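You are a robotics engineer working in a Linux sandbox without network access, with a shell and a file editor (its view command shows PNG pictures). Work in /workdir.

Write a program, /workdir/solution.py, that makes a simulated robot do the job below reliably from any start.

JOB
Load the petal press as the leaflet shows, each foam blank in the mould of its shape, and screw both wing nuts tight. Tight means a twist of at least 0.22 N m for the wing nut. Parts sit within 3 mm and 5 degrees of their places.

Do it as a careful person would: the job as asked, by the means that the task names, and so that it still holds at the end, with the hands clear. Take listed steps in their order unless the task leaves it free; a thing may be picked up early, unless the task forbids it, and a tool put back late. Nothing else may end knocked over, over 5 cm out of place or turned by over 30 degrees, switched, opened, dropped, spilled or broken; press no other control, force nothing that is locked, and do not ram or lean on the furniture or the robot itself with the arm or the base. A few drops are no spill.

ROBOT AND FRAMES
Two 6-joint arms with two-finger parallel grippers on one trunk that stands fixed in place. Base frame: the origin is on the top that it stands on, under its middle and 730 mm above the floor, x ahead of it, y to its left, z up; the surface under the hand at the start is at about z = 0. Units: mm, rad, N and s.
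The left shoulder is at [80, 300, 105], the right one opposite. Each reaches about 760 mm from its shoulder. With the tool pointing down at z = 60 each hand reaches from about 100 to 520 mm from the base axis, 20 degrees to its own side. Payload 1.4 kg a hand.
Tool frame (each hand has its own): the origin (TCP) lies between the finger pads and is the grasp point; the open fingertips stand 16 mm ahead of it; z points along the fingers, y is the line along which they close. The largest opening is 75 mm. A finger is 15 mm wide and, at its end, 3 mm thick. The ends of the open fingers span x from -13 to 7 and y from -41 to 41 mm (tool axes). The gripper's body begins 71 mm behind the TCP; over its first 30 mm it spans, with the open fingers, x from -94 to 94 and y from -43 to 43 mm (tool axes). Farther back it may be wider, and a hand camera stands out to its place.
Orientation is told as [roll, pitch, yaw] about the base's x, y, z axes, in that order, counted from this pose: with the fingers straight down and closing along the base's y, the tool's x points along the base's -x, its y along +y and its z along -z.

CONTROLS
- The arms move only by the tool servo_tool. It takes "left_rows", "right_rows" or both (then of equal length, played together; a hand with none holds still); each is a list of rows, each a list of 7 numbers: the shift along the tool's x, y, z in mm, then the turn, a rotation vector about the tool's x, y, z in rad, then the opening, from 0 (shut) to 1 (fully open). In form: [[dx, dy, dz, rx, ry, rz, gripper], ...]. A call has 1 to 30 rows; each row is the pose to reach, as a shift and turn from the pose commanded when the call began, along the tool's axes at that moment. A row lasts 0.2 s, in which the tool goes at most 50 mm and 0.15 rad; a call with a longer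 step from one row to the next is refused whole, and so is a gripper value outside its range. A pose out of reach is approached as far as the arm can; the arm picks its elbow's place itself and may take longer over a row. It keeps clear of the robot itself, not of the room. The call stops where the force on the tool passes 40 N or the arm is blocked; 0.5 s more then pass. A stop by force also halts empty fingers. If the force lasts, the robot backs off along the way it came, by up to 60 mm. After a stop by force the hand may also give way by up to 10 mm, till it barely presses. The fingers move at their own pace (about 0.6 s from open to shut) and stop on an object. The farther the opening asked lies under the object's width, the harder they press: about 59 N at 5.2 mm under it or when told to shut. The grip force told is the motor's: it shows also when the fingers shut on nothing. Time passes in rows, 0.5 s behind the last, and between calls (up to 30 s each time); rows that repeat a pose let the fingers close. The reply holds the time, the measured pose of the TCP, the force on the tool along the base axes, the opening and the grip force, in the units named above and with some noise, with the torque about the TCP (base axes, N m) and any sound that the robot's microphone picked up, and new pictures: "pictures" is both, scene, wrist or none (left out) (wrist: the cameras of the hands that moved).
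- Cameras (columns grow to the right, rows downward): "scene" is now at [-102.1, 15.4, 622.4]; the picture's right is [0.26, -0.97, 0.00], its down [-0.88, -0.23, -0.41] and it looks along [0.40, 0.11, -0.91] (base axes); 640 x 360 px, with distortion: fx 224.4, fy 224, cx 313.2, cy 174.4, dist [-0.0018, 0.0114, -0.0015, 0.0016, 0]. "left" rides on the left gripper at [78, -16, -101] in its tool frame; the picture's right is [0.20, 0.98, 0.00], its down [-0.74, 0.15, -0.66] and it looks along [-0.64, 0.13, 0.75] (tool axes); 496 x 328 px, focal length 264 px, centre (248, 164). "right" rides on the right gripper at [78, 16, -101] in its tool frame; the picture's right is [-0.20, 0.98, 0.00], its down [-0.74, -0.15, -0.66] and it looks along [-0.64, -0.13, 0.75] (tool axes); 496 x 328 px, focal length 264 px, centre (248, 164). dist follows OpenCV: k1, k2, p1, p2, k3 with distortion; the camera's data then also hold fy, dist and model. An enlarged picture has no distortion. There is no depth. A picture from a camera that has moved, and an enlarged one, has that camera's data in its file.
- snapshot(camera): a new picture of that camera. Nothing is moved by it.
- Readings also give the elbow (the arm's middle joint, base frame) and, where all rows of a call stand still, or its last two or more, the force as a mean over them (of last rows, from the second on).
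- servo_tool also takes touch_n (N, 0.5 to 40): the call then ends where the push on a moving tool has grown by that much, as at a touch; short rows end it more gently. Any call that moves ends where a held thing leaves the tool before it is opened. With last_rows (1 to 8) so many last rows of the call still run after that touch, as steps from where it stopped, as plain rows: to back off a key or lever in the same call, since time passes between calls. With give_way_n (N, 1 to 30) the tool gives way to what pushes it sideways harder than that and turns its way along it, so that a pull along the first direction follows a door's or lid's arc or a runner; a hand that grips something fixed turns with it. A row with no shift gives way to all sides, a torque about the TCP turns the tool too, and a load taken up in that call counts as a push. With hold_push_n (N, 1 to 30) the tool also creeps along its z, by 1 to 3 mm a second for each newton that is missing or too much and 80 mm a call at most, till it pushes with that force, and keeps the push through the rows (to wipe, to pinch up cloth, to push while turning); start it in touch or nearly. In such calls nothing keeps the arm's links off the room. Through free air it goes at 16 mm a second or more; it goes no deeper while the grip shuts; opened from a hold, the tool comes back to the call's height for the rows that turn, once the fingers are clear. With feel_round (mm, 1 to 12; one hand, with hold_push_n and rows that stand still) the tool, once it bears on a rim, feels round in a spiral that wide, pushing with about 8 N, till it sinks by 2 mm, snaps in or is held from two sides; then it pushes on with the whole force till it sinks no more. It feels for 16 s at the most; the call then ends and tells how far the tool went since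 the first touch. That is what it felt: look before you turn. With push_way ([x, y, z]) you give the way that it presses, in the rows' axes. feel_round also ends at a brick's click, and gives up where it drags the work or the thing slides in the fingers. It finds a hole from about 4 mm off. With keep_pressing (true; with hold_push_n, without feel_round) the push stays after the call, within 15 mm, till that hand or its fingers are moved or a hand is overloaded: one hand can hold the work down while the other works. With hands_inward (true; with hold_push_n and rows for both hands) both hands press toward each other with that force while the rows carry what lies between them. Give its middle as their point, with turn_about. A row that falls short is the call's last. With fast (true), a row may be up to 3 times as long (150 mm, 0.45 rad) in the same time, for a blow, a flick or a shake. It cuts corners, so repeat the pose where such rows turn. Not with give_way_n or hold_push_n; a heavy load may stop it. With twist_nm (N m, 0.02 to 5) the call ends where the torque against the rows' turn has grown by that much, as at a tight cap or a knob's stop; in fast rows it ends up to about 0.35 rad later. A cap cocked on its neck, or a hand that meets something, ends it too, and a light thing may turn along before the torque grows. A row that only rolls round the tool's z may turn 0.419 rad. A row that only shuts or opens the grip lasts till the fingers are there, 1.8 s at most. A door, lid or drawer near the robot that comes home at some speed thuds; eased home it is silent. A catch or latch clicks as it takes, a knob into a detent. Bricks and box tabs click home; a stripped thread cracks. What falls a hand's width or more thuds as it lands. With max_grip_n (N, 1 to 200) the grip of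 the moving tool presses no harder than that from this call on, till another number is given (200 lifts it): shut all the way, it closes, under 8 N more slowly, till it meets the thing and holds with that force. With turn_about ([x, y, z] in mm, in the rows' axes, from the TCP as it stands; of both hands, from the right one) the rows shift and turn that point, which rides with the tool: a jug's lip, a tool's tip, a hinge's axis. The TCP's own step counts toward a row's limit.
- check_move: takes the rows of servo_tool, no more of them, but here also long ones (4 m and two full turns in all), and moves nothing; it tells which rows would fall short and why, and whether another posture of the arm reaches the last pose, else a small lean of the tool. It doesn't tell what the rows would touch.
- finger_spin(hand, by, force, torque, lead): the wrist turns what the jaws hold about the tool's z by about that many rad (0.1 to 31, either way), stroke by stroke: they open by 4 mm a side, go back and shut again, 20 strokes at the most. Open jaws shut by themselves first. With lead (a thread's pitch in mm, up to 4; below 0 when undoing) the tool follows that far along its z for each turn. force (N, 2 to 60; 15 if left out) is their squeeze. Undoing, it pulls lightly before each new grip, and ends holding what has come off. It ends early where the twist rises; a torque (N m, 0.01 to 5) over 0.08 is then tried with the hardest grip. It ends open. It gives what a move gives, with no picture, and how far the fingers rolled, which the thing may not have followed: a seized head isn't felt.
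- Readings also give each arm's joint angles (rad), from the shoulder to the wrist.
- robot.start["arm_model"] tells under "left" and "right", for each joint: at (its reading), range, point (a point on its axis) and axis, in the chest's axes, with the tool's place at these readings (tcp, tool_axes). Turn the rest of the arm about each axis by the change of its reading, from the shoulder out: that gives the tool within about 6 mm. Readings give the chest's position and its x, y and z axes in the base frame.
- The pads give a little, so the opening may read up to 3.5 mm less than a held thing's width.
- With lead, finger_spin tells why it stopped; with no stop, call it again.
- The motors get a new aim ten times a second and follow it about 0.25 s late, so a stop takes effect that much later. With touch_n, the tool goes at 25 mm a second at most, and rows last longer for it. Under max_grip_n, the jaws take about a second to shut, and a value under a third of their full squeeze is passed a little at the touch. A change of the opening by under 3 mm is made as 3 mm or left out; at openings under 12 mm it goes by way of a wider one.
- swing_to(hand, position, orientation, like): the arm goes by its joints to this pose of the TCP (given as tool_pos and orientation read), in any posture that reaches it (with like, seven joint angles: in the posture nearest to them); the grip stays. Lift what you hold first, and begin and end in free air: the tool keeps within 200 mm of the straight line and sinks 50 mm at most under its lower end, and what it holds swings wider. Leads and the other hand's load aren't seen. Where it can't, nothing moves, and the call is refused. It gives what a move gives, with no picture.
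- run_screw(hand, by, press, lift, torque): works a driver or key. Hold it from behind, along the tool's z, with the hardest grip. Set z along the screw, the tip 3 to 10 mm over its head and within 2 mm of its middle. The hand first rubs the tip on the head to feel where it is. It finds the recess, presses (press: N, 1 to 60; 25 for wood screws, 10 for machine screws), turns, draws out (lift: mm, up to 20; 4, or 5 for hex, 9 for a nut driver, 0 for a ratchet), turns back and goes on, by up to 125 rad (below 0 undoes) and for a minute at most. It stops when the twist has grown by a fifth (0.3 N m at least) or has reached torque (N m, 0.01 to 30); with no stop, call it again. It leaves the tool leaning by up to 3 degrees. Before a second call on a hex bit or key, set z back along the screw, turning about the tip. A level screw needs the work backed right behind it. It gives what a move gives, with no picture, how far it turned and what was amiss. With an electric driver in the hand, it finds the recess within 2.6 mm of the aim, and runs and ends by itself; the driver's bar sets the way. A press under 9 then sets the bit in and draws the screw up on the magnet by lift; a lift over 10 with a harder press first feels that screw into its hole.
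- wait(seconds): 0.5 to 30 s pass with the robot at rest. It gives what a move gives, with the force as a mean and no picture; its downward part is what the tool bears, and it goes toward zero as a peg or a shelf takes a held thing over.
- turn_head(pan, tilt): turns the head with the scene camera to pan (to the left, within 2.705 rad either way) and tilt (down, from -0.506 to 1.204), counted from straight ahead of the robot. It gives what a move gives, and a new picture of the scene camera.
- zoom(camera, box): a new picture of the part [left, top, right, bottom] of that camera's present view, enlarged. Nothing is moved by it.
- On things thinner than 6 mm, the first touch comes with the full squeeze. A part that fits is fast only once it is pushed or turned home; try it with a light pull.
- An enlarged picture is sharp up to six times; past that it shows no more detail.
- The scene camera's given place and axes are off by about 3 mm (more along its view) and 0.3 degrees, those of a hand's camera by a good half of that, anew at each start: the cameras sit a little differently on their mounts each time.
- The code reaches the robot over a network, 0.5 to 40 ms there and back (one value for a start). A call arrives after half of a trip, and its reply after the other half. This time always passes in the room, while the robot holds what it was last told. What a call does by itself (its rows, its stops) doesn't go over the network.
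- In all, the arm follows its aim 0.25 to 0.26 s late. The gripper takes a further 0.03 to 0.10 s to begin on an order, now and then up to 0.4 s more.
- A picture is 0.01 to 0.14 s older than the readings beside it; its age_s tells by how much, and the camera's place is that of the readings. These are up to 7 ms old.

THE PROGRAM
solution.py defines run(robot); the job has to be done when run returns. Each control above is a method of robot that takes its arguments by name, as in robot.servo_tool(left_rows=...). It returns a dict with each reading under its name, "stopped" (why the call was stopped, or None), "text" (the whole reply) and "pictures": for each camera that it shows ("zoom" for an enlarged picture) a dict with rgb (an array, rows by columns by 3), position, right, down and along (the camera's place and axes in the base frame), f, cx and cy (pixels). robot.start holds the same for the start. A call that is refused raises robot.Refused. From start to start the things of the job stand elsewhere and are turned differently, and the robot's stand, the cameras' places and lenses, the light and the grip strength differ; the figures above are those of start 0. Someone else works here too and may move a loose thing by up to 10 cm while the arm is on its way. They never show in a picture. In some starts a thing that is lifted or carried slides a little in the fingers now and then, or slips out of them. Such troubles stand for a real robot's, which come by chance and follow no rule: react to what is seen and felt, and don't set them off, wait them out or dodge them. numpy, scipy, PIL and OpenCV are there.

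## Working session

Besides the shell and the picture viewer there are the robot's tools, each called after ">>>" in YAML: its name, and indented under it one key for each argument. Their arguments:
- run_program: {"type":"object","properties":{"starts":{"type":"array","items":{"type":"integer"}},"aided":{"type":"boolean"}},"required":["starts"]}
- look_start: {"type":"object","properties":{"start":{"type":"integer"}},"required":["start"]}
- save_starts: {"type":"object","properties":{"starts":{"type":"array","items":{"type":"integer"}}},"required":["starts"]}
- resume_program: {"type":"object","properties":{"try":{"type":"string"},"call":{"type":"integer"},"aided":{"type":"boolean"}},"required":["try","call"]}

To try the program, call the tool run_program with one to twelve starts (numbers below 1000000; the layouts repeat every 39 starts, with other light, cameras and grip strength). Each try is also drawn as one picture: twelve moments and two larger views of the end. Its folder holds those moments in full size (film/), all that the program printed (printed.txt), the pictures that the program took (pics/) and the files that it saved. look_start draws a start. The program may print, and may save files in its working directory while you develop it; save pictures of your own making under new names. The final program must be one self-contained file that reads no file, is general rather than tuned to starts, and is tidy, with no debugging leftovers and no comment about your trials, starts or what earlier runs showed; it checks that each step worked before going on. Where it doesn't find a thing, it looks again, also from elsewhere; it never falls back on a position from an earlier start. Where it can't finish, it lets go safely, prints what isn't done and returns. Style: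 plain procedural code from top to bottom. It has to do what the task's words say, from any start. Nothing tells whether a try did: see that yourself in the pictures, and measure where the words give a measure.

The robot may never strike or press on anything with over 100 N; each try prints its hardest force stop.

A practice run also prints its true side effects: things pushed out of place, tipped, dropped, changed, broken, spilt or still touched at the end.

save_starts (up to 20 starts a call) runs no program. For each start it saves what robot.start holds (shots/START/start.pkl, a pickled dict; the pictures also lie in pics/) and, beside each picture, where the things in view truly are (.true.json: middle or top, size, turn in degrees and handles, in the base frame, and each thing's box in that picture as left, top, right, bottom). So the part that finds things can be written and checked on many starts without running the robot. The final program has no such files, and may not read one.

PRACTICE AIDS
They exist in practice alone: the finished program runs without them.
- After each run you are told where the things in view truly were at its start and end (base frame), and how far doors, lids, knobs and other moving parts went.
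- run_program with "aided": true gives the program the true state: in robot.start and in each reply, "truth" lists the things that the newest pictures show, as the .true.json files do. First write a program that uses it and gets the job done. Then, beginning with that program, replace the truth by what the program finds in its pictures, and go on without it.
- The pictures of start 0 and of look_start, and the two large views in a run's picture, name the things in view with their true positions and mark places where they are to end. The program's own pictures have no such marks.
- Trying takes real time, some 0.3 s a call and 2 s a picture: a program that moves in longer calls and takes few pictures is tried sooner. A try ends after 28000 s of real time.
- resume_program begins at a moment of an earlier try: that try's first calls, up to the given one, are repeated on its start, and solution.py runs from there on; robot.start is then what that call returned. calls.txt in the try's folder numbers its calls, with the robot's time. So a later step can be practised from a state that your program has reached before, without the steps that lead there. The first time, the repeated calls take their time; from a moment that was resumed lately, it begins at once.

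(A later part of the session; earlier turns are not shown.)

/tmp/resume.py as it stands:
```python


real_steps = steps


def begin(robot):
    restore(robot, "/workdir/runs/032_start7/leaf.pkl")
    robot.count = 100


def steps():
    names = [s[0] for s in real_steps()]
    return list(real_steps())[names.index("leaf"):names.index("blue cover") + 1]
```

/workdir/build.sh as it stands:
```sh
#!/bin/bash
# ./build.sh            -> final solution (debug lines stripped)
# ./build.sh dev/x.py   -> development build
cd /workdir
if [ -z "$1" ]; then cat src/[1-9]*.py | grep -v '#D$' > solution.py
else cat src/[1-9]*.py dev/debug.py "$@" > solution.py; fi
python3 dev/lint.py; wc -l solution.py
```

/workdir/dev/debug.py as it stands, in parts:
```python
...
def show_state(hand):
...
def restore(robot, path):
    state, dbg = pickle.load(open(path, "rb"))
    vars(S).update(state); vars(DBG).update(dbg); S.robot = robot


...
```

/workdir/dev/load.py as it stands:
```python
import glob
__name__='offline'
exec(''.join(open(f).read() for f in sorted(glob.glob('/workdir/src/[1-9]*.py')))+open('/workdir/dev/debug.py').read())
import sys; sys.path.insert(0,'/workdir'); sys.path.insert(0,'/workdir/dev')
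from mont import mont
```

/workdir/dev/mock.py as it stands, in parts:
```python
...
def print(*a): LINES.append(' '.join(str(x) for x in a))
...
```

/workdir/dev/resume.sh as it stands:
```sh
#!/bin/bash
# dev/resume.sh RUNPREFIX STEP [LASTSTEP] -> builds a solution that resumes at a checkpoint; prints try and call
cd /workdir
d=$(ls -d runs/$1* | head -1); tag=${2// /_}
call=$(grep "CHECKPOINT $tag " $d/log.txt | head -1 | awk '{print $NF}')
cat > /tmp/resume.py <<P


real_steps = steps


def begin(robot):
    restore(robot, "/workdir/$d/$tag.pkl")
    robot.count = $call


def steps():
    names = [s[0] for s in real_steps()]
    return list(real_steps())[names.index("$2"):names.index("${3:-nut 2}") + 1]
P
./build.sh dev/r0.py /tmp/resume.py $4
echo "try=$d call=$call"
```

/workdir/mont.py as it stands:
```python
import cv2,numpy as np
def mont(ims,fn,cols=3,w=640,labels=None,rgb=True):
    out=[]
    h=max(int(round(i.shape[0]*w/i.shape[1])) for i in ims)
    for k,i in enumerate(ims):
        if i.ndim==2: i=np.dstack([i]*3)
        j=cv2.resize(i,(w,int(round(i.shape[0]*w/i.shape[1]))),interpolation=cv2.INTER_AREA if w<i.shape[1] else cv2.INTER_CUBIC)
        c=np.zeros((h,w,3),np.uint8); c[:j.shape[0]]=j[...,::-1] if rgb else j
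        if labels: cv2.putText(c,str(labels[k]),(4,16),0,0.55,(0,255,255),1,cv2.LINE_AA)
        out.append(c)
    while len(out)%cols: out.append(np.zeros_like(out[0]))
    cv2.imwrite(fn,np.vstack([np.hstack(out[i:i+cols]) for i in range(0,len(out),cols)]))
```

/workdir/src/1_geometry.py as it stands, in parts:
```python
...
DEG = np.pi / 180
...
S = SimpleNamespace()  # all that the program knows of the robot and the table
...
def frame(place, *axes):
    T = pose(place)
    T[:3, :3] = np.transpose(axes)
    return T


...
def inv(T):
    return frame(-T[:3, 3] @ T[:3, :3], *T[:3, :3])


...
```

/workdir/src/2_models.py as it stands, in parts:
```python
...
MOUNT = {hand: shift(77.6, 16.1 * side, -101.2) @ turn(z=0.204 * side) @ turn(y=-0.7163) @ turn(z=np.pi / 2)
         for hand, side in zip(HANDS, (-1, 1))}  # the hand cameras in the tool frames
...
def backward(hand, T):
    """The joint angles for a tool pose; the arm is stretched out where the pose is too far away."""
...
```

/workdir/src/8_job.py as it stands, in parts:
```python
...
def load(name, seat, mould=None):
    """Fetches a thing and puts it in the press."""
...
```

```bash
cd /workdir && sed -n '/STEP leaf/,/STEP orange mould/p' runs/036_start7/log.txt | grep -v " try " | cut -c1-170; grep -n "TRUTH petal mould" runs/036_start7/log.txt
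```

```text
STEP leaf
   plan leaf: 3 ways from 9.9, direct 10.0, relay inf
   way left [  3.86  -0.   -12.61  -0.   -16.    -0.  ]
   travel left legs=2 checks=13 margin=-0 least 29 ends 30 30
   fit#45 left leaf: q=0.81 n=100 chi=1.7 d=[-0.77  1.08  0.36  0.27  0.58 -0.61]
   fit#46 left leaf: q=0.84 n=96 chi=0.8 d=[ 0.42  0.17 -0.28  0.09  0.31 -0.16]
   align 1 [ 0.7  -0.73 -0.52 -0.02 -0.25  0.16]
   gripped leaf: 26.6 of 34.0, 6.0 N
   TRUTH leaf blank (375.0, 385.0, 39.0) -90.0 0
   fit#47 left leaf: q=0.79 n=84 chi=0.5 d=[ 0.08 -0.25  0.48  0.08  0.57 -0.33]
   held [ 1.02 -0.14  0.99  0.16  0.55 -0.32]
   plan leaf: 3 ways from 9.9, direct 8.4, relay inf
   travel left legs=2 checks=19 margin=-0 least 20 ends 17 22
   TRUTH leaf blank (400.0, 189.0, 141.0) -74.0 1
   fit#48 left leaf: q=0.82 n=82 chi=0.0 d=[-0.02 -0.01 -0.02  0.01  0.01  0.  ]
   fit#49 left base: q=0.96 n=93 chi=0.3 d=[ 0.01 -0.12 -0.31  0.03 -0.02  0.08]
   doubt 1.159789029557701
   REL leaf on base [  1.15  -0.69 140.66   0.16   0.12  -0.27]
   travel left legs=2 checks=19 margin=-0 least 13 ends 23 13
   TRUTH leaf blank (398.0, 189.0, 58.0) -74.0 1
   fit#50 left leaf: q=0.73 n=83 chi=0.0 d=[-0.02  0.    0.08  0.07  0.02 -0.01]
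   fit#51 left base: q=0.81 n=172 chi=2.6 d=[-0.27  0.62 -0.55 -0.09 -0.04  0.14]
   fit#52 left blue mould: q=0.85 n=77 chi=0.4 d=[ 0.16  0.28  0.12 -0.03 -0.11 -0.03]
   doubt 0.966124176170625
   REL leaf on base [ 1.5   0.97 57.87  0.38  0.2   0.23]
   align 1 [ 0.08  0.39  1.06  0.29 -0.27 -0.12]
   TRUTH leaf blank (400.0, 188.0, 34.0) -74.0 1
   fit#53 left leaf: q=0.64 n=82 chi=0.0 d=[ 0.13  0.01  0.08 -0.02 -0.05 -0.02]
   fit#54 left base: q=0.74 n=179 chi=1.0 d=[-0.57 -0.41  0.03 -0.15  0.01 -0.08]
   fit#55 left blue mould: q=0.80 n=81 chi=0.3 d=[-0.    0.16  0.22  0.16 -0.06 -0.06]
   doubt 0.9303937761124398
   REL leaf on base [ 0.57 -0.09 34.13 -0.41 -0.24 -0.1 ]
   off [ 1.04  0.26  4.84 -0.43 -0.22 -0.07]
   align 1 [-0.25  0.12  0.86  0.09 -0.46 -0.68]
   TRUTH leaf blank (400.0, 187.0, 35.0) -75.0 1
   fit#56 left leaf: q=0.64 n=83 chi=0.1 d=[ 0.14 -0.    0.06 -0.01 -0.03 -0.04]
   fit#57 left base: q=0.75 n=178 chi=0.3 d=[ 0.03 -0.14 -0.   -0.07 -0.06 -0.  ]
   fit#58 left blue mould: q=0.78 n=81 chi=0.1 d=[ 0.02  0.08  0.02  0.13 -0.02 -0.01]
   doubt 0.898321634943028
   REL leaf on base [-0.08  0.09 34.22 -0.42  0.01 -0.74]
   off [ 0.38  0.45  4.89 -0.57  0.03 -0.7 ]
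   align 13 [-0.24 -0.18  0.81  0.67 -0.72 -0.57]
   TRUTH leaf blank (400.0, 187.0, 35.0) -74.0 1
   fit#59 left leaf: q=0.63 n=82 chi=0.0 d=[ 0.06  0.02  0.09 -0.01 -0.02 -0.  ]
   fit#60 left base: q=0.74 n=174 chi=0.4 d=[-0.15 -0.16 -0.12 -0.05 -0.02 -0.04]
   fit#61 left blue mould: q=0.78 n=81 chi=0.1 d=[-0.07  0.02 -0.01  0.11  0.05 -0.04]
   doubt 0.896294232930097
   REL leaf on base [-0.24  0.23 34.25 -0.72 -0.49 -0.56]
   off [ 0.21  0.59  4.9  -0.97 -0.49 -0.52]
   align 13 [-0.18 -0.32  1.04  0.84 -0.8  -0.23]
   fit#62 left leaf: q=0.65 n=82 chi=0.0 d=[ 0.07  0.    0.06  0.01  0.   -0.03]
   fit#63 left base: q=0.75 n=173 chi=0.4 d=[-0.12 -0.06 -0.22 -0.    0.    0.03]
   fit#64 left blue mould: q=0.81 n=80 chi=0.1 d=[-0.    0.05 -0.09  0.13 -0.   -0.01]
   doubt 0.8816429559034599
   REL leaf on base [-0.46  0.13 34.57 -0.77 -0.58 -0.31]
   off [ 0.02  0.55  5.2  -1.13 -0.58 -0.26]
   TRUTH leaf blank (399.0, 187.0, 30.0) -74.0 2
   fit#65 left leaf: q=0.59 n=83 chi=0.0 d=[ 0.07  0.05  0.05  0.02 -0.   -0.03]
   fit#66 left base: q=0.79 n=157 chi=0.2 d=[-0.08 -0.07 -0.04 -0.01 -0.01 -0.04]
   fit#67 left blue mould: q=0.76 n=78 chi=0.1 d=[ 0.01  0.02  0.08  0.06  0.03 -0.02]
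   doubt 0.859524455349244
   REL leaf on base [ 0.23  1.11 29.97 -0.08 -1.01 -0.4 ]
   REL leaf on blue mould [ 0.03  0.53 14.55 -0.49 -1.02 -0.35]
   TRUTH petal mould (401.0, 187.0, 45.0) 106.0 1
   TRUTH leaf blank (401.0, 186.0, 50.0) -74.0 1
   fit#68 left blue mould: q=0.46 n=91 chi=0.0 d=[ 0.86  1.59 -0.33  0.24 -0.15  0.  ]
   fit#69 left leaf: q=0.62 n=65 chi=58.1 d=[-3.34 -4.35 17.65  0.36  8.23 -3.93]
   REL leaf on blue mould [-2.32 -2.78 28.87  0.22  6.76 -4.19]
CHECKPOINT blue_cover time 200.2 call 139
STEP blue cover
   plan blue cover: 7 ways from 5.1, direct inf, relay 5.2
   way right [ 40.   0. -17.   0.   0.   0.]
   travel left legs=1 checks=1 margin=-0 least 7 ends 5 30
   travel right legs=1 checks=1 margin=-0 least 30 ends 30 30
   TRUTH press base (403.0, 187.0, 59.0) 108.0 0
   TRUTH petal mould (490.0, 231.0, 6.0) 111.0 0
   TRUTH leaf blank (491.0, 232.0, 10.0) -70.0 0
   fit#70 right blue cover: q=0.91 n=219 chi=5.4 d=[ 1.28  4.42 -0.21  0.31 -0.26  0.45]
   fit#71 right blue cover: q=0.90 n=219 chi=4.3 d=[ 0.1  -0.13 -1.31  0.06  0.33  0.37]
   align 1 [ 0.06 -0.04 -0.72  0.6  -0.26 -0.03]
   gripped blue cover: 55.4 of 56.0, 54.5 N
   TRUTH mould cover (490.0, -184.0, 30.0) -79.0 1
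   TRUTH wing nut (235.0, -45.0, 14.0) -36.0 90
   fit#72 right blue cover: q=0.93 n=157 chi=0.7 d=[-0.07  0.09 -1.03 -0.17  0.73 -0.13]
   held [-0.06  0.05  0.14 -0.03  1.25 -0.11]
   plan blue cover: 7 ways from 5.1, direct inf, relay 5.2
   relay [ 67.94 125.23   0.  ] 5.7570226284859105
   travel right legs=2 checks=11 margin=-0 least 20 ends 16 28
   TRUTH mould cover (67.0, 124.0, 29.0) -175.0 0
   fit#73 right blue cover: q=0.94 n=157 chi=0.1 d=[-0.12  0.07 -0.17  0.01 -0.05 -0.03]
   TRUTH mould cover (67.0, 121.0, 6.0) -175.0 0
   fit#74 right blue cover: q=0.91 n=219 chi=0.1 d=[-0.2   0.02 -0.21  1.02  0.28  0.06]
   plan blue cover: 7 ways from 5.1, direct 5.1, relay inf
   way left [ 32.91   0.   -17.94  -0.   -12.    -0.  ]
   travel right legs=1 checks=1 margin=-0 least 27 ends 26 30
   travel left legs=2 checks=9 margin=-0 least 24 ends 30 24
   fit#75 left blue cover: q=0.85 n=219 chi=8.8 d=[-2.75  4.41 -1.84  0.89  0.1  -0.33]
   fit#76 left blue cover: q=0.84 n=205 chi=6.3 d=[-0.79  1.16 -1.64  0.43  0.27 -0.3 ]
   align 5 [-1.13  3.21  2.16  3.27  0.16 -0.18]
   gripped blue cover: 55.4 of 56.0, 54.0 N
   TRUTH mould cover (67.0, 124.0, 41.0) -176.0 0
   fit#77 left blue cover: q=0.89 n=205 chi=4.2 d=[ 0.09  0.59 -1.01  1.55  0.03 -0.87]
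   held [-0.91  0.46 -3.67  2.64 -0.1  -0.81]
   plan blue cover: 7 ways from 5.1, direct 3.4, relay inf
   travel left legs=2 checks=45 margin=-0 least 20 ends 21 20
   TRUTH mould cover (445.0, 201.0, 145.0) 105.0 2
   TRUTH leaflet (650.0, 159.0, 133.0) -89.0 0
   fit#78 left blue cover: q=0.85 n=205 chi=0.5 d=[ 0.19  0.15  0.07  0.19 -0.05  0.12]
   fit#79 left base: q=0.31 n=106 chi=0.0 d=[-1.16 -2.91  0.62 -0.34  0.18  0.02]
   doubt 1.4381761053072364
   REL blue cover on base [  0.08 -48.08 140.21  -2.28   0.6   -0.64]
   fit#80 scene blue cover: q=0.86 n=219 chi=2.4 d=[ 0.68  0.73 -0.57  0.64 -0.23 -0.  ]
   fit#81 scene base: q=0.76 n=197 chi=54.9 d=[-1.43 -2.74 -0.02 -0.34 -0.1   1.66]
   doubt 0.8573846529728136
   REL blue cover on base [  0.87 -44.87 139.63  -1.64   0.42  -2.24]
   align 13 [-1.7   0.16  1.49  1.63  3.21  0.1 ]
   TRUTH mould cover (401.0, 187.0, 130.0) 108.0 3
   fit#82 left blue cover: q=0.86 n=205 chi=0.5 d=[0.06 0.05 0.28 0.02 0.23 0.02]
   fit#83 left base: q=0.82 n=66 chi=0.1 d=[-0.   -0.13 -0.1   0.    0.    0.08]
   doubt 0.8543516946975117
   REL blue cover on base [  0.81   1.9  124.76   2.58  -2.32   0.05]
   fit#84 scene blue cover: q=0.84 n=223 chi=1.1 d=[-0.38  0.13 -0.47  0.17  0.11  0.03]
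   fit#85 scene base: q=0.91 n=200 chi=0.4 d=[-0.08 -0.21 -0.01 -0.04 -0.05 -0.04]
   doubt 0.5319763531160399
   REL blue cover on base [  0.55   1.94 124.35   2.73  -2.24   0.08]
   off [ 0.39  1.7   6.35  2.73 -2.24  0.08]
   align 13 [-2.01 -0.51  1.7   3.9  -0.64  0.11]
   TRUTH mould cover (401.0, 185.0, 131.0) 108.0 4
   fit#86 left blue cover: q=0.87 n=205 chi=0.3 d=[ 0.03  0.    0.25 -0.    0.12 -0.  ]
   fit#87 left base: q=0.95 n=68 chi=0.8 d=[ 0.08 -0.85  0.01 -0.06  0.02  0.04]
   doubt 0.7294630053027671
   REL blue cover on base [  0.19   2.89 124.81  -1.71  -3.42   0.07]
   fit#88 scene blue cover: q=0.85 n=207 chi=1.4 d=[-0.54 -0.21  0.33  0.08  0.14  0.02]
   fit#89 scene base: q=0.91 n=197 chi=0.1 d=[-0.01 -0.07 -0.01 -0.03 -0.04 -0.02]
   doubt 0.4825821413961593
   REL blue cover on base [ -0.23   2.79 125.06  -1.66  -3.29   0.08]
   off [-0.41  2.54  7.06 -1.66 -3.29  0.08]
   align 13 [-0.87 -0.19 -1.79  2.72  2.3   0.04]
   TRUTH mould cover (402.0, 187.0, 126.0) 108.0 3
   fit#90 left blue cover: q=0.86 n=205 chi=0.2 d=[ 0.1  -0.    0.18 -0.01 -0.03  0.03]
   fit#91 left base: q=0.89 n=68 chi=0.1 d=[-0.06  0.21 -0.06  0.02 -0.01  0.05]
   doubt 0.757860826793724
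   REL blue cover on base [  0.31   0.94 121.37   1.33  -3.32   0.03]
   fit#92 scene blue cover: q=0.87 n=213 chi=0.3 d=[ 0.01  0.04 -0.33  0.07  0.02  0.  ]
   fit#93 scene base: q=0.90 n=206 chi=0.1 d=[-0.01 -0.07  0.   -0.03 -0.04 -0.01]
   doubt 0.47617498583824747
   REL blue cover on base [  0.33   0.96 121.12   1.39  -3.31   0.04]
   off [ 0.27  0.87  3.12  1.39 -3.31  0.04]
   align 13 [-4.75  1.02  0.81  3.52  2.24 -0.07]
   TRUTH mould cover (398.0, 188.0, 129.0) 108.0 4
   fit#94 left blue cover: q=0.86 n=205 chi=0.1 d=[ 0.04  0.01  0.16 -0.02  0.02  0.01]
   fit#95 left base: q=0.85 n=67 chi=0.2 d=[ 0.09  0.33 -0.2   0.05 -0.02  0.05]
   doubt 0.6673264503852198
   REL blue cover on base [  2.47   4.18 124.08   1.    -3.99  -0.09]
   fit#96 scene blue cover: q=0.86 n=212 chi=1.4 d=[ 0.28  0.2  -0.62  0.09 -0.    0.01]
   fit#97 scene base: q=0.91 n=204 chi=0.1 d=[-0.04 -0.05  0.01 -0.03 -0.03 -0.01]
   doubt 0.46403986352156584
   REL blue cover on base [  2.72   4.29 123.62   1.09  -4.01  -0.08]
   off [ 2.58  4.09  5.62  1.09 -4.01 -0.08]
   TRUTH mould cover (398.0, 187.0, 126.0) 108.0 2
   fit#98 left blue cover: q=0.86 n=205 chi=4.6 d=[-0.71 -0.03  1.79 -0.18  3.73 -0.08]
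   fit#99 left base: q=0.80 n=64 chi=0.2 d=[-0.02 -0.19 -0.11  0.    0.01  0.08]
   doubt 0.7285422533127405
   REL blue cover on base [  2.04   4.8  119.83   2.42  -1.27  -0.18]
   fit#100 scene blue cover: q=0.87 n=209 chi=0.1 d=[-0.12 -0.06 -0.   -0.13  0.03 -0.02]
   fit#101 scene base: q=0.91 n=209 chi=0.1 d=[ 0.03  0.03 -0.05 -0.01 -0.02 -0.05]
   doubt 0.5149947489334652
   REL blue cover on base [  1.93   4.75 119.83   2.31  -1.24  -0.16]
   REL blue cover on base [  1.93   4.75 119.83   2.31  -1.24  -0.16]
   align 13 [-1.74  0.19 -0.04  0.87  2.42 -0.02]
   TRUTH mould cover (401.0, 187.0, 129.0) 108.0 2
   fit#102 left blue cover: q=0.87 n=205 chi=0.2 d=[ 0.06 -0.01  0.23 -0.06 -0.05  0.02]
   fit#103 left base: q=0.83 n=64 chi=0.7 d=[-0.52 -0.61  0.16 -0.12  0.05  0.06]
   doubt 0.7020060051933033
   REL blue cover on base [  1.21   2.18 122.93   2.09  -1.68  -0.05]
   fit#104 scene blue cover: q=0.87 n=208 chi=0.3 d=[ 0.11 -0.09  0.28 -0.09  0.01  0.  ]
   fit#105 scene base: q=0.91 n=207 chi=0.1 d=[ 0.   -0.01 -0.   -0.03 -0.03 -0.03]
   doubt 0.4875997549750585
   REL blue cover on base [  1.3    2.15 123.17   2.01  -1.67  -0.03]
   off [ 1.17  1.97  5.17  2.01 -1.67 -0.03]
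   align 13 [-3.9   0.91  1.52  0.89  1.35  0.03]
   TRUTH mould cover (399.0, 187.0, 130.0) 108.0 1
   fit#106 left blue cover: q=0.86 n=205 chi=0.1 d=[ 0.05 -0.    0.09 -0.04 -0.1   0.01]
   fit#107 left base: q=0.82 n=64 chi=0.1 d=[-0.12 -0.22  0.02 -0.03  0.02 -0.01]
   doubt 0.6525172009944606
   REL blue cover on base [  2.29   3.77 124.55   1.01  -1.37   0.04]
   fit#108 scene blue cover: q=0.88 n=209 chi=0.9 d=[-0.39 -0.09 -0.4   0.01  0.12  0.03]
   fit#109 scene base: q=0.91 n=206 chi=0.6 d=[ 0.12 -0.18  0.03 -0.03 -0.04 -0.02]
   doubt 0.4706803889952452
   REL blue cover on base [  1.96   3.71 124.21   1.03  -1.27   0.06]
   off [ 1.8   3.47  6.21  1.03 -1.27  0.06]
   align 13 [-5.49  1.5   1.42  1.48  1.42 -0.  ]
   TRUTH mould cover (397.0, 189.0, 130.0) 108.0 2
   fit#110 left blue cover: q=0.86 n=205 chi=0.2 d=[ 0.11 -0.03  0.09 -0.04 -0.15  0.01]
   fit#111 left base: q=0.79 n=67 chi=0.6 d=[-0.04  0.67 -0.13  0.06 -0.02  0.  ]
   doubt 0.6774049708380375
   REL blue cover on base [  3.3    4.52 124.59   0.79  -1.97   0.01]
   fit#112 scene blue cover: q=0.87 n=208 chi=1.7 d=[ 0.45  0.2  -0.49  0.06  0.02  0.09]
   fit#113 scene base: q=0.92 n=205 chi=0.1 d=[-0.05  0.01 -0.01 -0.03 -0.03 -0.02]
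   doubt 0.4628612399219831
   REL blue cover on base [  3.68   4.61 124.23   0.86  -1.98   0.08]
   off [ 3.51  4.37  6.23  0.86 -1.98  0.08]
   align 13 [-5.13  0.58  0.07  1.62  1.53 -0.15]
   TRUTH mould cover (398.0, 187.0, 128.0) 108.0 2
   fit#114 left blue cover: q=0.86 n=205 chi=0.1 d=[ 0.02 -0.03  0.1  -0.03 -0.13  0.  ]
   fit#115 left base: q=0.79 n=65 chi=0.1 d=[-0.12 -0.14 -0.04 -0.02  0.01  0.03]
   doubt 0.6548296280372338
   REL blue cover on base [  2.34   5.   123.14   0.96  -2.15  -0.16]
   fit#116 scene blue cover: q=0.87 n=208 chi=1.2 d=[-0.14  0.13 -0.7   0.06 -0.03 -0.03]
   fit#117 scene base: q=0.91 n=200 chi=0.5 d=[ 0.09 -0.17  0.02 -0.03 -0.03 -0.02]
   doubt 0.45103193838869254
   REL blue cover on base [  2.23   5.06 122.58   1.03  -2.17  -0.19]
   off [ 2.12  4.9   4.58  1.03 -2.17 -0.19]
   TRUTH mould cover (397.0, 186.0, 125.0) 107.0 2
   fit#118 left blue cover: q=0.84 n=205 chi=0.9 d=[-0.27 -0.03  0.8  -0.09  1.72 -0.05]
   fit#119 left base: q=0.78 n=63 chi=0.4 d=[ 0.15 -0.3  -0.11  0.02  0.01 -0.  ]
   doubt 0.7370262781518735
   REL blue cover on base [  2.01   6.64 119.68   2.25  -1.2   -0.28]
   fit#120 scene blue cover: q=0.87 n=209 chi=1.5 d=[-0.63 -0.06 -0.05 -0.06  0.19  0.02]
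   fit#121 scene base: q=0.89 n=217 chi=0.1 d=[-0.01  0.1  -0.07  0.02 -0.01 -0.01]
   doubt 0.5138867313960845
   REL blue cover on base [  1.54   6.56 119.61   2.19  -1.04  -0.26]
   REL blue cover on base [  1.54   6.56 119.61   2.19  -1.04  -0.26]
   align 13 [-3.53  0.59  1.37  1.69  3.26  0.52]
   TRUTH mould cover (399.0, 187.0, 130.0) 108.0 3
   fit#122 left blue cover: q=0.86 n=205 chi=0.3 d=[ 0.2  -0.03  0.09 -0.02 -0.14  0.01]
   fit#123 left base: q=0.69 n=67 chi=0.2 d=[-0.19 -0.39 -0.02 -0.05  0.03  0.06]
   doubt 0.7873753632028404
   REL blue cover on base [  2.03   3.66 124.44   2.63  -2.76   0.47]
   fit#124 scene blue cover: q=0.87 n=209 chi=0.1 d=[-0.01 -0.1   0.02  0.04  0.03 -0.  ]
   fit#125 scene base: q=0.91 n=207 chi=0.3 d=[ 0.06 -0.13 -0.01 -0.03 -0.03 -0.02]
   doubt 0.5065202436224735
   REL blue cover on base [  2.     3.64 124.45   2.66  -2.73   0.49]
   off [ 1.81  3.38  6.45  2.66 -2.73  0.49]
   align 13 [-4.31  1.17  2.47  2.26  2.74 -0.06]
   TRUTH mould cover (399.0, 188.0, 131.0) 108.0 3
   fit#126 left blue cover: q=0.86 n=205 chi=0.1 d=[ 0.12 -0.01  0.09 -0.03 -0.11  0.  ]
   fit#127 left base: q=0.71 n=65 chi=0.1 d=[-0.1  -0.05 -0.03 -0.01  0.01  0.04]
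   doubt 0.6857949217082909
   REL blue cover on base [  2.7    4.   125.55   1.9   -3.1   -0.09]
   fit#128 scene blue cover: q=0.86 n=209 chi=0.4 d=[-0.21  0.02 -0.26  0.02  0.09  0.02]
   fit#129 scene base: q=0.91 n=206 chi=0.2 d=[-0.08  0.08 -0.04 -0.02 -0.02 -0.01]
   doubt 0.4784579439297823
   REL blue cover on base [  2.56   3.97 125.34   1.93  -3.03  -0.07]
   off [ 2.34  3.66  7.34  1.93 -3.03 -0.07]
   align 13 [-2.89  0.33  0.14  2.36  2.22 -0.06]
   TRUTH mould cover (400.0, 187.0, 129.0) 108.0 3
   fit#130 left blue cover: q=0.85 n=205 chi=0.1 d=[ 0.12 -0.02  0.05 -0.02 -0.12  0.01]
   fit#131 left base: q=0.81 n=67 chi=0.1 d=[ 0.08 -0.16 -0.1   0.   -0.    0.02]
   doubt 0.6733996319729129
   REL blue cover on base [  1.37   2.99 123.25   1.39  -3.02  -0.07]
   fit#132 scene blue cover: q=0.87 n=209 chi=0.1 d=[ 0.03  0.04 -0.12  0.03  0.05  0.02]
   fit#133 scene base: q=0.90 n=204 chi=0.1 d=[-0.03  0.06 -0.05 -0.02 -0.02 -0.01]
   doubt 0.4611131205065685
   REL blue cover on base [  1.4    2.99 123.17   1.42  -2.99  -0.05]
   off [ 1.27  2.8   5.17  1.42 -2.99 -0.05]
   align 13 [-3.25  0.12  2.48  2.25  0.91 -0.  ]
   TRUTH mould cover (400.0, 187.0, 131.0) 108.0 3
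   fit#134 left blue cover: q=0.87 n=205 chi=0.2 d=[ 0.12 -0.02  0.08 -0.01 -0.18 -0.01]
   fit#135 left base: q=0.76 n=67 chi=0.2 d=[-0.04  0.24 -0.14  0.02 -0.01  0.04]
   doubt 0.6605575638849623
   REL blue cover on base [  1.33   3.11 125.63   0.14  -2.57  -0.03]
   fit#136 scene blue cover: q=0.87 n=208 chi=0.3 d=[ 0.2   0.05 -0.25  0.04 -0.01  0.02]
   fit#137 scene base: q=0.91 n=198 chi=0.1 d=[-0.02  0.06 -0.04 -0.02 -0.02 -0.02]
   doubt 0.45414394875493963
   REL blue cover on base [  1.5    3.13 125.45   0.18  -2.58  -0.01]
   off [ 1.27  2.83  7.45  0.18 -2.58 -0.01]
   TRUTH mould cover (399.0, 186.0, 125.0) 108.0 1
   fit#138 left blue cover: q=0.87 n=205 chi=2.1 d=[-0.55 -0.01  1.08 -0.07  2.84 -0.07]
   fit#139 left base: q=0.84 n=62 chi=0.1 d=[-0.07  0.12 -0.05  0.01  0.    0.05]
   doubt 0.713701118524168
   REL blue cover on base [  1.11   4.03 119.48   1.73  -0.77  -0.13]
   fit#140 scene blue cover: q=0.86 n=209 chi=0.5 d=[-0.34 -0.01 -0.17  0.05  0.08  0.01]
   fit#141 scene base: q=0.90 n=209 chi=0.1 d=[ 0.05  0.08 -0.04 -0.01 -0.01 -0.05]
   doubt 0.5055686220509222
   REL blue cover on base [  0.83   3.97 119.33   1.78  -0.7   -0.1 ]
   REL blue cover on base [  0.83   3.97 119.33   1.78  -0.7   -0.1 ]
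   align 13 [-1.44  0.19  3.29  0.98  2.   -0.02]
   TRUTH mould cover (401.0, 187.0, 132.0) 108.0 2
   fit#142 left blue cover: q=0.87 n=205 chi=0.2 d=[ 0.12 -0.01  0.14 -0.02 -0.15 -0.  ]
   fit#143 left base: q=0.77 n=68 chi=0.3 d=[-0.2  -0.52  0.03 -0.06  0.04  0.01]
   doubt 0.7080490910463036
   REL blue cover on base [  1.     1.89 126.34   1.65  -1.72  -0.04]
   fit#144 scene blue cover: q=0.87 n=210 chi=0.0 d=[-0.02 -0.03  0.09  0.02  0.02  0.03]
   fit#145 scene base: q=0.91 n=202 chi=0.1 d=[-0.    0.03 -0.02 -0.03 -0.03 -0.02]
   doubt 0.487081357645836
   REL blue cover on base [  0.99   1.86 126.42   1.67  -1.7   -0.01]
   off [ 0.71  1.49  8.42  1.67 -1.7  -0.01]
   align 13 [-4.01  0.14  3.46  1.64  0.35 -0.23]
   TRUTH mould cover (399.0, 187.0, 132.0) 108.0 2
   fit#146 left blue cover: q=0.88 n=205 chi=0.2 d=[ 0.13 -0.01  0.09 -0.03 -0.19 -0.01]
   fit#147 left base: q=0.76 n=65 chi=0.1 d=[-0.09  0.19 -0.11  0.02 -0.    0.03]
   doubt 0.6888947733125871
   REL blue cover on base [  1.66   3.9  126.6   -0.21  -1.83  -0.26]
   fit#148 scene blue cover: q=0.86 n=209 chi=0.6 d=[ 0.39  0.02 -0.2   0.07 -0.07  0.01]
   fit#149 scene base: q=0.92 n=199 chi=0.6 d=[ 0.09 -0.19  0.05 -0.03 -0.03 -0.01]
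   doubt 0.4693055020763167
   REL blue cover on base [  1.95   3.95 126.44  -0.15  -1.89  -0.24]
   off [ 1.67  3.58  8.44 -0.15 -1.89 -0.24]
   align 13 [-3.31  0.73  4.51  2.93  0.78  0.03]
   TRUTH mould cover (400.0, 187.0, 133.0) 108.0 3
   fit#150 left blue cover: q=0.87 n=205 chi=0.1 d=[ 0.07 -0.01  0.11 -0.03 -0.11  0.02]
   fit#151 left base: q=0.80 n=65 chi=0.3 d=[ 0.02  0.39 -0.13  0.04 -0.02  0.05]
   doubt 0.6604402143709557
   REL blue cover on base [  1.89   2.93 127.69  -0.23  -3.11   0.02]
   fit#152 scene blue cover: q=0.85 n=210 chi=0.6 d=[ 0.1   0.08 -0.48  0.04 -0.01  0.02]
   fit#153 scene base: q=0.91 n=201 chi=0.4 d=[ 0.07 -0.16  0.05 -0.03 -0.03 -0.02]
   doubt 0.4585023367565075
   REL blue cover on base [  1.97   2.97 127.31  -0.18  -3.13   0.03]
   off [ 1.63  2.54  9.31 -0.18 -3.13  0.03]
   align 13 [-3.98 -0.26  3.29  4.26 -1.13 -0.21]
   TRUTH mould cover (399.0, 186.0, 132.0) 108.0 5
   fit#154 left blue cover: q=0.87 n=205 chi=0.1 d=[ 0.06 -0.02  0.13 -0.02 -0.1  -0.01]
   fit#155 left base: q=0.77 n=65 chi=0.6 d=[ 0.44  0.72 -0.33  0.12 -0.06  0.  ]
   doubt 0.6829661285887709
   REL blue cover on base [  0.91   3.67 126.68  -2.5   -3.74  -0.21]
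   fit#156 scene blue cover: q=0.87 n=209 chi=1.7 d=[ 0.36  0.22 -0.67  0.08  0.    0.06]
   fit#157 scene base: q=0.92 n=198 chi=0.4 d=[ 0.05 -0.14  0.05 -0.03 -0.03 -0.01]
   doubt 0.45086430213584816
   REL blue cover on base [  1.22   3.77 126.15  -2.42  -3.76  -0.17]
   off [ 0.94  3.43  8.15 -2.42 -3.76 -0.17]
   TRUTH mould cover (397.0, 185.0, 125.0) 107.0 2
   fit#158 left blue cover: q=0.88 n=206 chi=3.9 d=[-0.79 -0.05  1.39  0.02  3.9  -0.15]
   fit#159 left base: q=0.93 n=48 chi=1.7 d=[-0.22 -0.9   0.11 -0.08  0.05 -0.05]
   doubt 0.7070360420335627
   REL blue cover on base [  0.96   6.06 119.37  -0.48  -1.21  -0.43]
   fit#160 scene blue cover: q=0.87 n=210 chi=0.8 d=[-0.4   0.02  0.05  0.13  0.08  0.03]
   fit#161 scene base: q=0.90 n=205 chi=0.5 d=[-0.03  0.22 -0.1   0.   -0.    0.  ]
   doubt 0.5081014385009766
   REL blue cover on base [  0.7    5.98 119.42  -0.36  -1.14  -0.42]
   REL blue cover on base [  0.7    5.98 119.42  -0.36  -1.14  -0.42]
   align 13 [-1.16 -1.1   1.15  2.83 -1.22  0.26]
   TRUTH mould cover (402.0, 185.0, 130.0) 108.0 3
   fit#162 left blue cover: q=0.87 n=206 chi=1.2 d=[ 0.03 -0.02  0.45 -0.01  0.4  -0.06]
   fit#163 left base: q=0.89 n=57 chi=0.3 d=[ 0.18  0.5  -0.19  0.07 -0.03  0.  ]
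   doubt 0.7203291679567678
   REL blue cover on base [ -0.7    1.27 124.6   -2.1   -1.93   0.21]
   fit#164 scene blue cover: q=0.86 n=202 chi=0.9 d=[-0.4  -0.09  0.12  0.07  0.17  0.08]
   fit#165 scene base: q=0.92 n=197 chi=0.2 d=[ 0.06 -0.13  0.01 -0.02 -0.   -0.01]
   doubt 0.4837879675457076
   REL blue cover on base [ -1.05   1.23 124.67  -2.05  -1.79   0.26]
   off [-1.26  0.97  6.67 -2.05 -1.79  0.26]
   align 13 [-0.5  -1.26  1.39  0.85 -0.84  0.2 ]
   TRUTH mould cover (402.0, 185.0, 130.0) 108.0 2
   fit#166 left blue cover: q=0.86 n=206 chi=0.2 d=[ 0.07  0.    0.21 -0.   -0.   -0.03]
   fit#167 left base: q=0.83 n=61 chi=0.0 d=[ 0.01 -0.03 -0.04  0.    0.    0.01]
   doubt 0.7480957413914012
   REL blue cover on base [ -0.85   1.1  124.52  -1.05  -0.56   0.17]
   fit#168 scene blue cover: q=0.87 n=204 chi=0.4 d=[-0.33 -0.1   0.02  0.04  0.07  0.04]
   fit#169 scene base: q=0.92 n=199 chi=0.1 d=[ 0.04 -0.09 -0.01 -0.02 -0.01 -0.01]
   doubt 0.47415367487107996
   REL blue cover on base [ -1.12   1.05 124.53  -1.02  -0.49   0.2 ]
   off [-1.33  0.8   6.53 -1.02 -0.49  0.2 ]
   align 13 [-2.61  1.07 -0.3   2.28 -0.27  0.27]
   TRUTH mould cover (400.0, 188.0, 128.0) 108.0 3
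   fit#170 left blue cover: q=0.88 n=206 chi=0.1 d=[ 0.09 -0.    0.06 -0.02 -0.09 -0.01]
   fit#171 left base: q=0.98 n=48 chi=0.1 d=[-0.01 -0.23 -0.03 -0.02  0.    0.02]
   doubt 0.7896837697954581
   REL blue cover on base [  2.02   2.52 122.75  -0.94  -2.18   0.24]
   fit#172 scene blue cover: q=0.87 n=204 chi=0.1 d=[-0.04  0.04 -0.19  0.05  0.02  0.01]
   fit#173 scene base: q=0.92 n=201 chi=0.1 d=[ 0.05 -0.05 -0.02 -0.02 -0.02 -0.  ]
   doubt 0.47101929840299966
   REL blue cover on base [  1.97   2.54 122.6   -0.9   -2.16   0.25]
   off [ 1.84  2.37  4.6  -0.9  -2.16  0.25]
   align 13 [-0.03 -0.11 -0.66  1.05 -0.42  0.13]
   TRUTH mould cover (403.0, 187.0, 128.0) 108.0 2
   fit#174 left blue cover: q=0.88 n=206 chi=0.1 d=[ 0.09  0.01  0.08 -0.02 -0.14  0.  ]
   fit#175 left base: q=0.91 n=54 chi=0.2 d=[-0.12  0.35 -0.08  0.04  0.    0.03]
   doubt 0.7717830141598689
   REL blue cover on base [  0.2    0.02 122.45  -0.77  -1.     0.12]
   fit#176 scene blue cover: q=0.87 n=205 chi=0.5 d=[-0.29  0.15 -0.25  0.03  0.04 -0.01]
   fit#177 scene base: q=0.92 n=196 chi=0.3 d=[-0.05  0.12 -0.08 -0.01 -0.01 -0.01]
   doubt 0.4606647522989909
   REL blue cover on base [ -0.04   0.08 122.27  -0.74  -0.96   0.11]
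   off [-0.16 -0.07  4.27 -0.74 -0.96  0.11]
   TRUTH mould cover (403.0, 187.0, 115.0) 108.0 2
   fit#178 left blue cover: q=0.87 n=205 chi=0.0 d=[ 0.04  0.01  0.05 -0.04  0.08  0.03]
   fit#179 left base: q=0.98 n=45 chi=0.2 d=[-0.03 -0.26 -0.05 -0.01  0.01  0.02]
   doubt 0.7242597553153309
   REL blue cover on base [  0.23   0.64 109.6    1.06  -2.39   0.03]
   fit#180 scene blue cover: q=0.87 n=209 chi=0.1 d=[-0.08  0.05 -0.18 -0.   -0.03  0.02]
   fit#181 scene base: q=0.90 n=232 chi=0.6 d=[-0.1   0.02 -0.    0.11  0.02  0.04]
   doubt 0.5092978197365707
   REL blue cover on base [  0.24   0.67 109.43   1.05  -2.41   0.01]
   REL blue cover on base [  0.24   0.67 109.43   1.05  -2.41   0.01]
   REL blue cover on base [-1.26 -0.62 26.09 -0.22  0.25  0.3 ]
   TRUTH mould cover (404.0, 186.0, 20.0) 108.0 0
   fit#182 left base: q=0.84 n=220 chi=0.2 d=[ 0.61 -0.09 -0.1  -0.05 -0.04 -0.1 ]
   fit#183 left blue cover: q=0.89 n=125 chi=5.2 d=[ 0.06  0.41 -6.7   0.18  0.04  0.14]
   REL blue cover on base [ 0.06  0.33 19.52  0.16  0.05  0.12]
CHECKPOINT orange_mould time 635.0 call 532
STEP orange mould
105:   TRUTH petal mould (360.0, 644.0, 32.0) -120.0 5
110:   TRUTH petal mould (447.0, 205.0, 146.0) 107.0 3
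124:   TRUTH petal mould (400.0, 188.0, 129.0) 106.0 0
134:   TRUTH petal mould (400.0, 187.0, 108.0) 106.0 3
145:   TRUTH petal mould (399.0, 188.0, 20.0) 106.0 0
244:   TRUTH petal mould (401.0, 187.0, 45.0) 106.0 1
256:   TRUTH petal mould (490.0, 231.0, 6.0) 111.0 0
872:   TRUTH petal mould (544.0, 501.0, 24.0) -179.0 5
873:   TRUTH petal mould (209.0, 518.0, 12.0) 59.0 5
878:   TRUTH petal mould (442.0, 200.0, 144.0) 107.0 1
902:   TRUTH petal mould (403.0, 188.0, 128.0) 108.0 2
927:   TRUTH petal mould (402.0, 186.0, 128.0) 108.0 5
952:   TRUTH petal mould (403.0, 186.0, 128.0) 108.0 5
962:   TRUTH petal mould (403.0, 186.0, 107.0) 108.0 7
973:   TRUTH petal mould (403.0, 186.0, 32.0) 108.0 0
1120:   TRUTH petal mould (208.0, 517.0, 43.0) 59.0 5
1125:   TRUTH petal mould (449.0, 208.0, 138.0) -71.0 1
1149:   TRUTH petal mould (403.0, 187.0, 128.0) -72.0 3
1159:   TRUTH petal mould (403.0, 186.0, 111.0) -72.0 4
1170:   TRUTH petal mould (403.0, 186.0, 56.0) -73.0 0
1215:   TRUTH petal mould (404.0, 187.0, 56.0) -72.0 0
1263:   TRUTH petal mould (402.0, 187.0, 56.0) -72.0 0
1717:   TRUTH petal mould (404.0, 187.0, 32.0) 107.0 0
1720:   TRUTH petal mould (404.0, 188.0, 56.0) -73.0 0
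```

```bash
cd /workdir && ls runs/036_start7 | grep -v "^fit" | head -40; ls runs/036_start7/film; cat runs/036_start7/printed.txt | head -30
```

```text
bar.pkl
blue_cover.pkl
blue_mould.pkl
calls.txt
film
film.png
leaf.pkl
lily.pkl
log.txt
nut_1.pkl
nut_2.pkl
orange_cover.pkl
orange_mould.pkl
pics
printed.txt
solution.py
teal_cover.pkl
teal_mould.pkl
tulip.pkl
washer_1.pkl
washer_2.pkl
00_0s.png
01_44s.png
02_96s.png
03_192s.png
04_311s.png
05_475s.png
06_653s.png
07_806s.png
08_995s.png
09_1377s.png
10_1696s.png
11_2044s.png
! setback: the nut 1 isn't where it was
! setback: the fingers have missed the nut 1
! setback: the nut 1 isn't where it was
! setback: the fingers have missed the nut 1
! setback: the nut 1 isn't where it was
! setback: the nut 2 has slipped out of the fingers
! setback: the left arm was stopped on its way
! setback: the nut 2 isn't to be found
! setback: the nut 2 isn't to be found
! setback: the nut 2 isn't to be found
! setback: the nut 2 isn't to be found
! setback: the nut 2 isn't to be found
! setback: the nut 2 isn't to be found
! SETBACK the nut 2 isn't to be found
```

```bash
cd /workdir && sed -n '/STEP blue cover/,/STEP orange mould/p' runs/036_start7/log.txt | grep  " try \|align" | head -24 | cut -c1-170; python3 - <<'P'
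import pickle,sys
sys.argv=['x']
exec(open('dev/load.py').read())
restore(None,'runs/036_start7/orange_mould.pkl')
show_state('left'); a=S.arms['left']; print(a.lag[-1]/DEG,a.lag[1]/DEG)
P
```

```text
     try [ 0.72 -0.93  3.57  0.27 -0.32  0.15] [-0.   -0.    0.88 -0.86  0.32  0.21] [-0.    0.02  1.01 -1.06  0.39  0.24] [0.25 0.25 0.25 0.25 0.25 0.25]
   align 1 [ 0.06 -0.04 -0.72  0.6  -0.26 -0.03]
     try [ 1.01  0.62  6.08  0.66  0.13 -0.24] [-0.    2.09  0.   -0.88 -0.3  -0.31] [-0.2   2.01 -0.33  0.01 -0.81 -0.34] [0.25 0.25 0.25 0.35 0.43 0.25]
     try [-1.27  1.96  1.59  2.32  0.86  0.04] [-0.    0.45  0.   -0.66  0.41 -0.04] [-0.31  0.34 -0.1   0.07  0.2  -0.06] [0.25 0.31 0.25 0.79 0.56 0.24]
     try [-1.52  2.12  1.01  2.6   0.73 -0.12] [-0.   -0.   -0.   -0.51  0.49 -0.19] [ 0.06 -0.39 -0.2   0.54  0.27 -0.19] [0.25 0.31 0.25 1.2  0.68 0.25]
     try [-0.73  2.34  2.74  2.52  0.48  0.05] [-0.    0.84 -0.   -0.9   0.23 -0.03] [-0.    0.46 -0.2  -0.12  0.1  -0.04] [0.25 0.31 0.25 1.2  0.68 0.25]
     try [-0.4   1.32  2.38  2.62  0.38  0.09] [-0.    0.72 -0.   -0.64  0.13 -0.  ] [-0.23  0.25  0.   -0.05  0.08 -0.11] [0.25 0.31 0.25 1.2  0.68 0.25]
     try [-0.68  1.52  1.63  2.81  0.29  0.03] [-0.    0.45  0.   -0.58  0.21 -0.07] [-0.26  0.06 -0.15  0.62  0.12 -0.06] [0.25 0.55 0.25 1.2  0.74 0.25]
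   align 5 [-1.13  3.21  2.16  3.27  0.16 -0.18]
     try [ 1.29 -0.17  0.89  0.18  0.68  0.3 ] [-0.   -0.    0.    0.29 -0.    0.29] [-0.08  0.16 -0.25  1.47  0.06  0.02] [0.25 0.55 0.25 0.49 0.74 0.41]
     try [-4.05  0.93  0.45  0.58  1.88  0.21] [-0.   -0.    0.   -0.89 -0.    0.23] [-0.    0.02 -0.06 -0.06 -0.07  0.16] [0.25 0.55 0.25 0.49 0.74 0.41]
     try [-3.69  0.68  0.62  0.53  1.8   0.08] [-0.   -0.   -0.   -0.81  0.09  0.1 ] [-0.01 -0.04  0.01 -0.01  0.18  0.26] [0.25 0.55 0.25 0.49 0.74 0.41]
     try [-3.52  1.11  0.73  0.69  1.7  -0.14] [-0.   -0.   -0.   -0.81  0.   -0.15] [-0.02  0.07 -0.5   0.01 -0.06 -0.18] [0.25 0.55 0.25 0.49 0.74 0.41]
     try [-1.69  0.35  2.79  0.53  1.31 -0.03] [-0.    0.4  -0.   -0.35 -0.   -0.  ] [ 0.06  0.98 -0.26  0.61 -0.11  0.09] [0.25 0.2  0.25 1.07 0.74 0.41]
     try [-3.05  0.49 -2.21  0.81  2.56 -0.11] [-0.   -0.4   0.   -0.69  0.1  -0.  ] [-0.01 -0.08  0.04 -0.06  0.27 -0.03] [0.25 0.39 0.25 1.2  0.63 0.41]
     try [-2.85  1.17 -2.05  0.99  2.45 -0.06] [-0.   -0.36 -0.   -0.69 -0.11 -0.  ] [-0.03  0.01 -0.09 -0.09 -0.23  0.02] [0.25 0.62 0.25 1.2  0.56 0.41]
     try [-2.37  0.52 -1.67  0.81  2.36 -0.1 ] [-0.   -0.31 -0.   -0.55 -0.   -0.  ] [-0.04 -0.03 -0.13  0.27  0.06 -0.03] [0.25 0.78 0.25 1.2  0.56 0.41]
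     try [-2.9   0.63 -0.99  0.87  2.42 -0.09] [-0.   -0.   -0.   -0.65 -0.   -0.  ] [-0.03  0.   -0.02  0.1  -0.06 -0.08] [0.25 0.78 0.25 1.2  0.56 0.41]
     try [-3.4   0.38 -0.91  0.85  2.52 -0.07] [-0.   -0.   -0.   -0.74  0.15 -0.  ] [-0.11  0.12 -0.23  0.09  0.44  0.1 ] [0.25 0.78 0.25 1.2  0.56 0.41]
     try [-2.74  0.7  -0.59  1.18  2.38 -0.21] [-0.   -0.   -0.   -0.63 -0.   -0.19] [-0.09 -0.02 -0.5   0.52 -0.09 -0.48] [0.25 0.78 0.25 1.2  0.56 0.24]
     try [-3.44  0.    1.72  1.09  2.47  0.12] [-0.   -0.   -0.   -0.71  0.26  0.17] [ 0.   -0.04 -0.78  0.05  0.49 -0.03] [0.25 0.78 0.25 1.2  0.56 0.24]
     try [-0.23  0.71  5.52  1.31  1.62  0.22] [-0.    0.78 -0.   -0.   -0.2   0.22] [ 0.01  1.48 -0.58  1.   -0.32  0.15] [0.25 0.78 0.25 1.2  0.56 0.24]
     try [-2.11  0.52 -1.22  1.63  3.46  0.07] [-0.   -0.31  0.   -0.5  -0.    0.1 ] [-0.09 -0.09 -0.5   0.32  0.13 -0.12] [0.25 0.92 0.25 1.2  0.56 0.37]
   align 13 [-1.7   0.16  1.49  1.63  3.21  0.1 ]
   left zeros [ 0.14 -0.24 -0.48 -4.01 -1.06  1.87] +- [0.21 0.26 0.39 0.31 0.1  0.21]
   left sag [ 0.   -0.04  0.01 -0.08  0.06 -0.04] +- [0.01 0.12 0.26 0.1  0.08 0.09]
   foot [-17.24   0.03   2.74] +- [1.67 1.51 1.45]
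   left mount [-0.66 -0.68 -0.22 -0.03  0.11  0.04] +- [0.4  0.34 0.42 0.08 0.14 0.13]
   scene [-3.02  0.1  -2.98  0.05  0.01 -0.14] +- [1.73 1.4  0.77 0.07 0.1  0.16]
[-0.68 -1.18 -1.52 -1.07 -0.98 -0.95] [0.99 0.67 1.51 1.22 0.36 1.1 ]
```

```bash
cd /workdir && sed -n '196,204p;300,303p' runs/036_start7/calls.txt | cut -c1-400; cat dev/load.py
```

```text
196 297.1 s servo_tool
197 298.2 s servo_tool
198 299.4 s servo_tool
199 299.4 s snapshot
200 299.6 s zoom
201 301.3 s servo_tool
202 302.4 s servo_tool
203 303.5 s servo_tool
204 304.6 s servo_tool
300 400.6 s snapshot
301 400.8 s zoom
302 402.1 s servo_tool
303 403.2 s servo_tool
import glob
__name__='offline'
exec(''.join(open(f).read() for f in sorted(glob.glob('/workdir/src/[1-9]*.py')))+open('/workdir/dev/debug.py').read())
import sys; sys.path.insert(0,'/workdir'); sys.path.insert(0,'/workdir/dev')
from mont import mont
```

```bash
cd /workdir && ls runs/036_start7/pics | sed -n '100,104p'; python3 - <<'P'
import json,glob
exec(open('dev/load.py').read())
for f in sorted(glob.glob('runs/036_start7/pics/*left.json'))[30:50]:
    j=json.load(open(f))
    G=frame(j['position'],j['right'],j['down'],j['along'])
    G[:3,:3]=Rotation.from_matrix(G[:3,:3]).as_matrix()
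    T=G@inv(MOUNT['left'])
    print(f[-16:],backward('left',T)/DEG)
P
```

```text
1013_zoom.png
1016_left.json
1016_left.png
1018_left.json
1018_left.png
s/1118_left.json [-31.52  19.49  77.88  71.2    2.44  85.32]
cs/111_left.json [ 15.48  19.14  98.47  70.54 -14.23 103.99]
s/1127_left.json [-31.55  19.44  78.9   70.33   2.55  84.73]
s/1136_left.json [-31.47  19.46  78.22  70.74   2.61  85.01]
s/1146_left.json [-31.71  19.51  78.18  70.93   2.37  84.46]
s/1156_left.json [-30.94  19.38  79.37  69.15   2.24  84.47]
s/1165_left.json [-31.02  18.73  80.21  69.19   2.09  86.53]
s/1175_left.json [-19.88  24.34  71.71  72.32  -0.67 -57.61]
s/1178_left.json [-72.42 -18.76 136.84  35.8   15.01 -24.61]
cs/117_left.json [ 14.94  19.04  98.83  70.84 -14.55 103.6 ]
s/1181_left.json [-70.36 -11.64 138.52  28.07  13.68 -22.87]
s/1191_left.json [-70.28 -10.96 136.4   28.98  12.88 -23.38]
s/1192_left.json [-70.29 -10.94 136.36  29.    12.88 -23.39]
s/1195_left.json [ 22.16  13.98 109.59  65.9  -57.1  -81.26]
s/1199_left.json [ 21.83  16.06 111.2   65.06 -57.99 -79.55]
cs/119_left.json [-16.91  20.9   73.12  81.82 -12.19  54.48]
s/1206_left.json [ 21.82  15.49 111.08  65.57 -57.29 -80.98]
cs/121_left.json [-17.04  20.27  92.88  62.55 -12.15  53.75]
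s/1247_left.json [-25.85  -5.33 100.45  73.69   2.17  -3.95]
s/1257_left.json [22.28  3.83 92.6  72.6   1.99 -5.88]
```

```bash
cd /workdir && python3 - <<'P'
import json,glob,re
exec(open('dev/load.py').read())
fs=sorted(glob.glob('runs/036_start7/pics/*left.json'),key=lambda f:int(re.findall(r'(\d+)_left',f)[0]))
for f in fs:
    n=int(re.findall(r'(\d+)_left',f)[0])
    if not 150<n<330: continue
    j=json.load(open(f))
    G=frame(j['position'],j['right'],j['down'],j['along'])
    G[:3,:3]=Rotation.from_matrix(G[:3,:3]).as_matrix()
    T=G@inv(MOUNT['left'])
    print(n,backward('left',T)/DEG, T[:3,3])
P
```

```text
160 [-17.88  21.2   97.07  56.75 -10.9   53.65] [398.84 194.18  42.49]
163 [-17.94  22.11  96.87  56.9  -10.85  53.57] [398.16 194.15  38.04]
166 [-17.9   21.86  91.14  63.38 -10.94  53.44] [400.32 193.37  64.26]
197 [ -97.95  -17.37  127.01   78.44   12.13 -105.6 ] [ 30.16 133.12  86.31]
199 [-90.09 -17.18 136.28  66.52  13.01 -96.91] [ 54.6  133.45  45.17]
210 [-89.87 -15.74 133.16  71.    12.9  -96.72] [ 54.9  137.29  55.49]
214 [-11.59  24.65  65.96  83.18  -8.1   60.15] [435.61 237.63 157.31]
233 [-15.89  19.48  76.18  82.44  -6.71  53.79] [391.27 222.15 145.29]
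250 [-17.86  16.06  80.94  77.95  -2.84  52.49] [390.08 221.64 145.05]
267 [-16.76  19.16  77.46  81.03  -4.74  53.24] [392.33 222.23 142.09]
284 [-17.12  18.38  77.85  81.52  -3.98  53.17] [388.61 223.48 145.29]
287 [-17.18  20.2   76.56  82.87  -3.99  53.1 ] [388.68 223.   140.87]
306 [-17.27  20.94  74.75  83.86  -3.5   52.88] [391.61 222.94 144.54]
322 [-17.45  19.36  76.79  82.31  -3.24  52.74] [389.67 223.18 144.76]
```

```bash
cd /workdir && cat > dev/x1.py <<'P'


_send = send
def send(hand, aims, **o):
    r = _send(hand, aims, **o)
    a = S.arms[hand]
    extra = [l for l in S.reply["text"].split("\n") if not any(l.startswith(k) for k in ("left_", "right_", "time_s", "chest", "head", "truth"))]
    print("       sent", hand, len(aims), "aim-q", (a.aim - a.q) / DEG, "lag-", a.lag[-1] / DEG, "lag+", a.lag[1] / DEG, " | ".join(extra)[:200])
    return r
_hold_over = hold_over
def hold_over(hand, name, *a):
    _hold_over(hand, name, *a)
    if name == "blue cover": raise SystemExit
P
dev/resume.sh 036_start7 leaf "blue cover" dev/x1.py
```

```text
1932 solution.py
try=runs/036_start7 call=86
```

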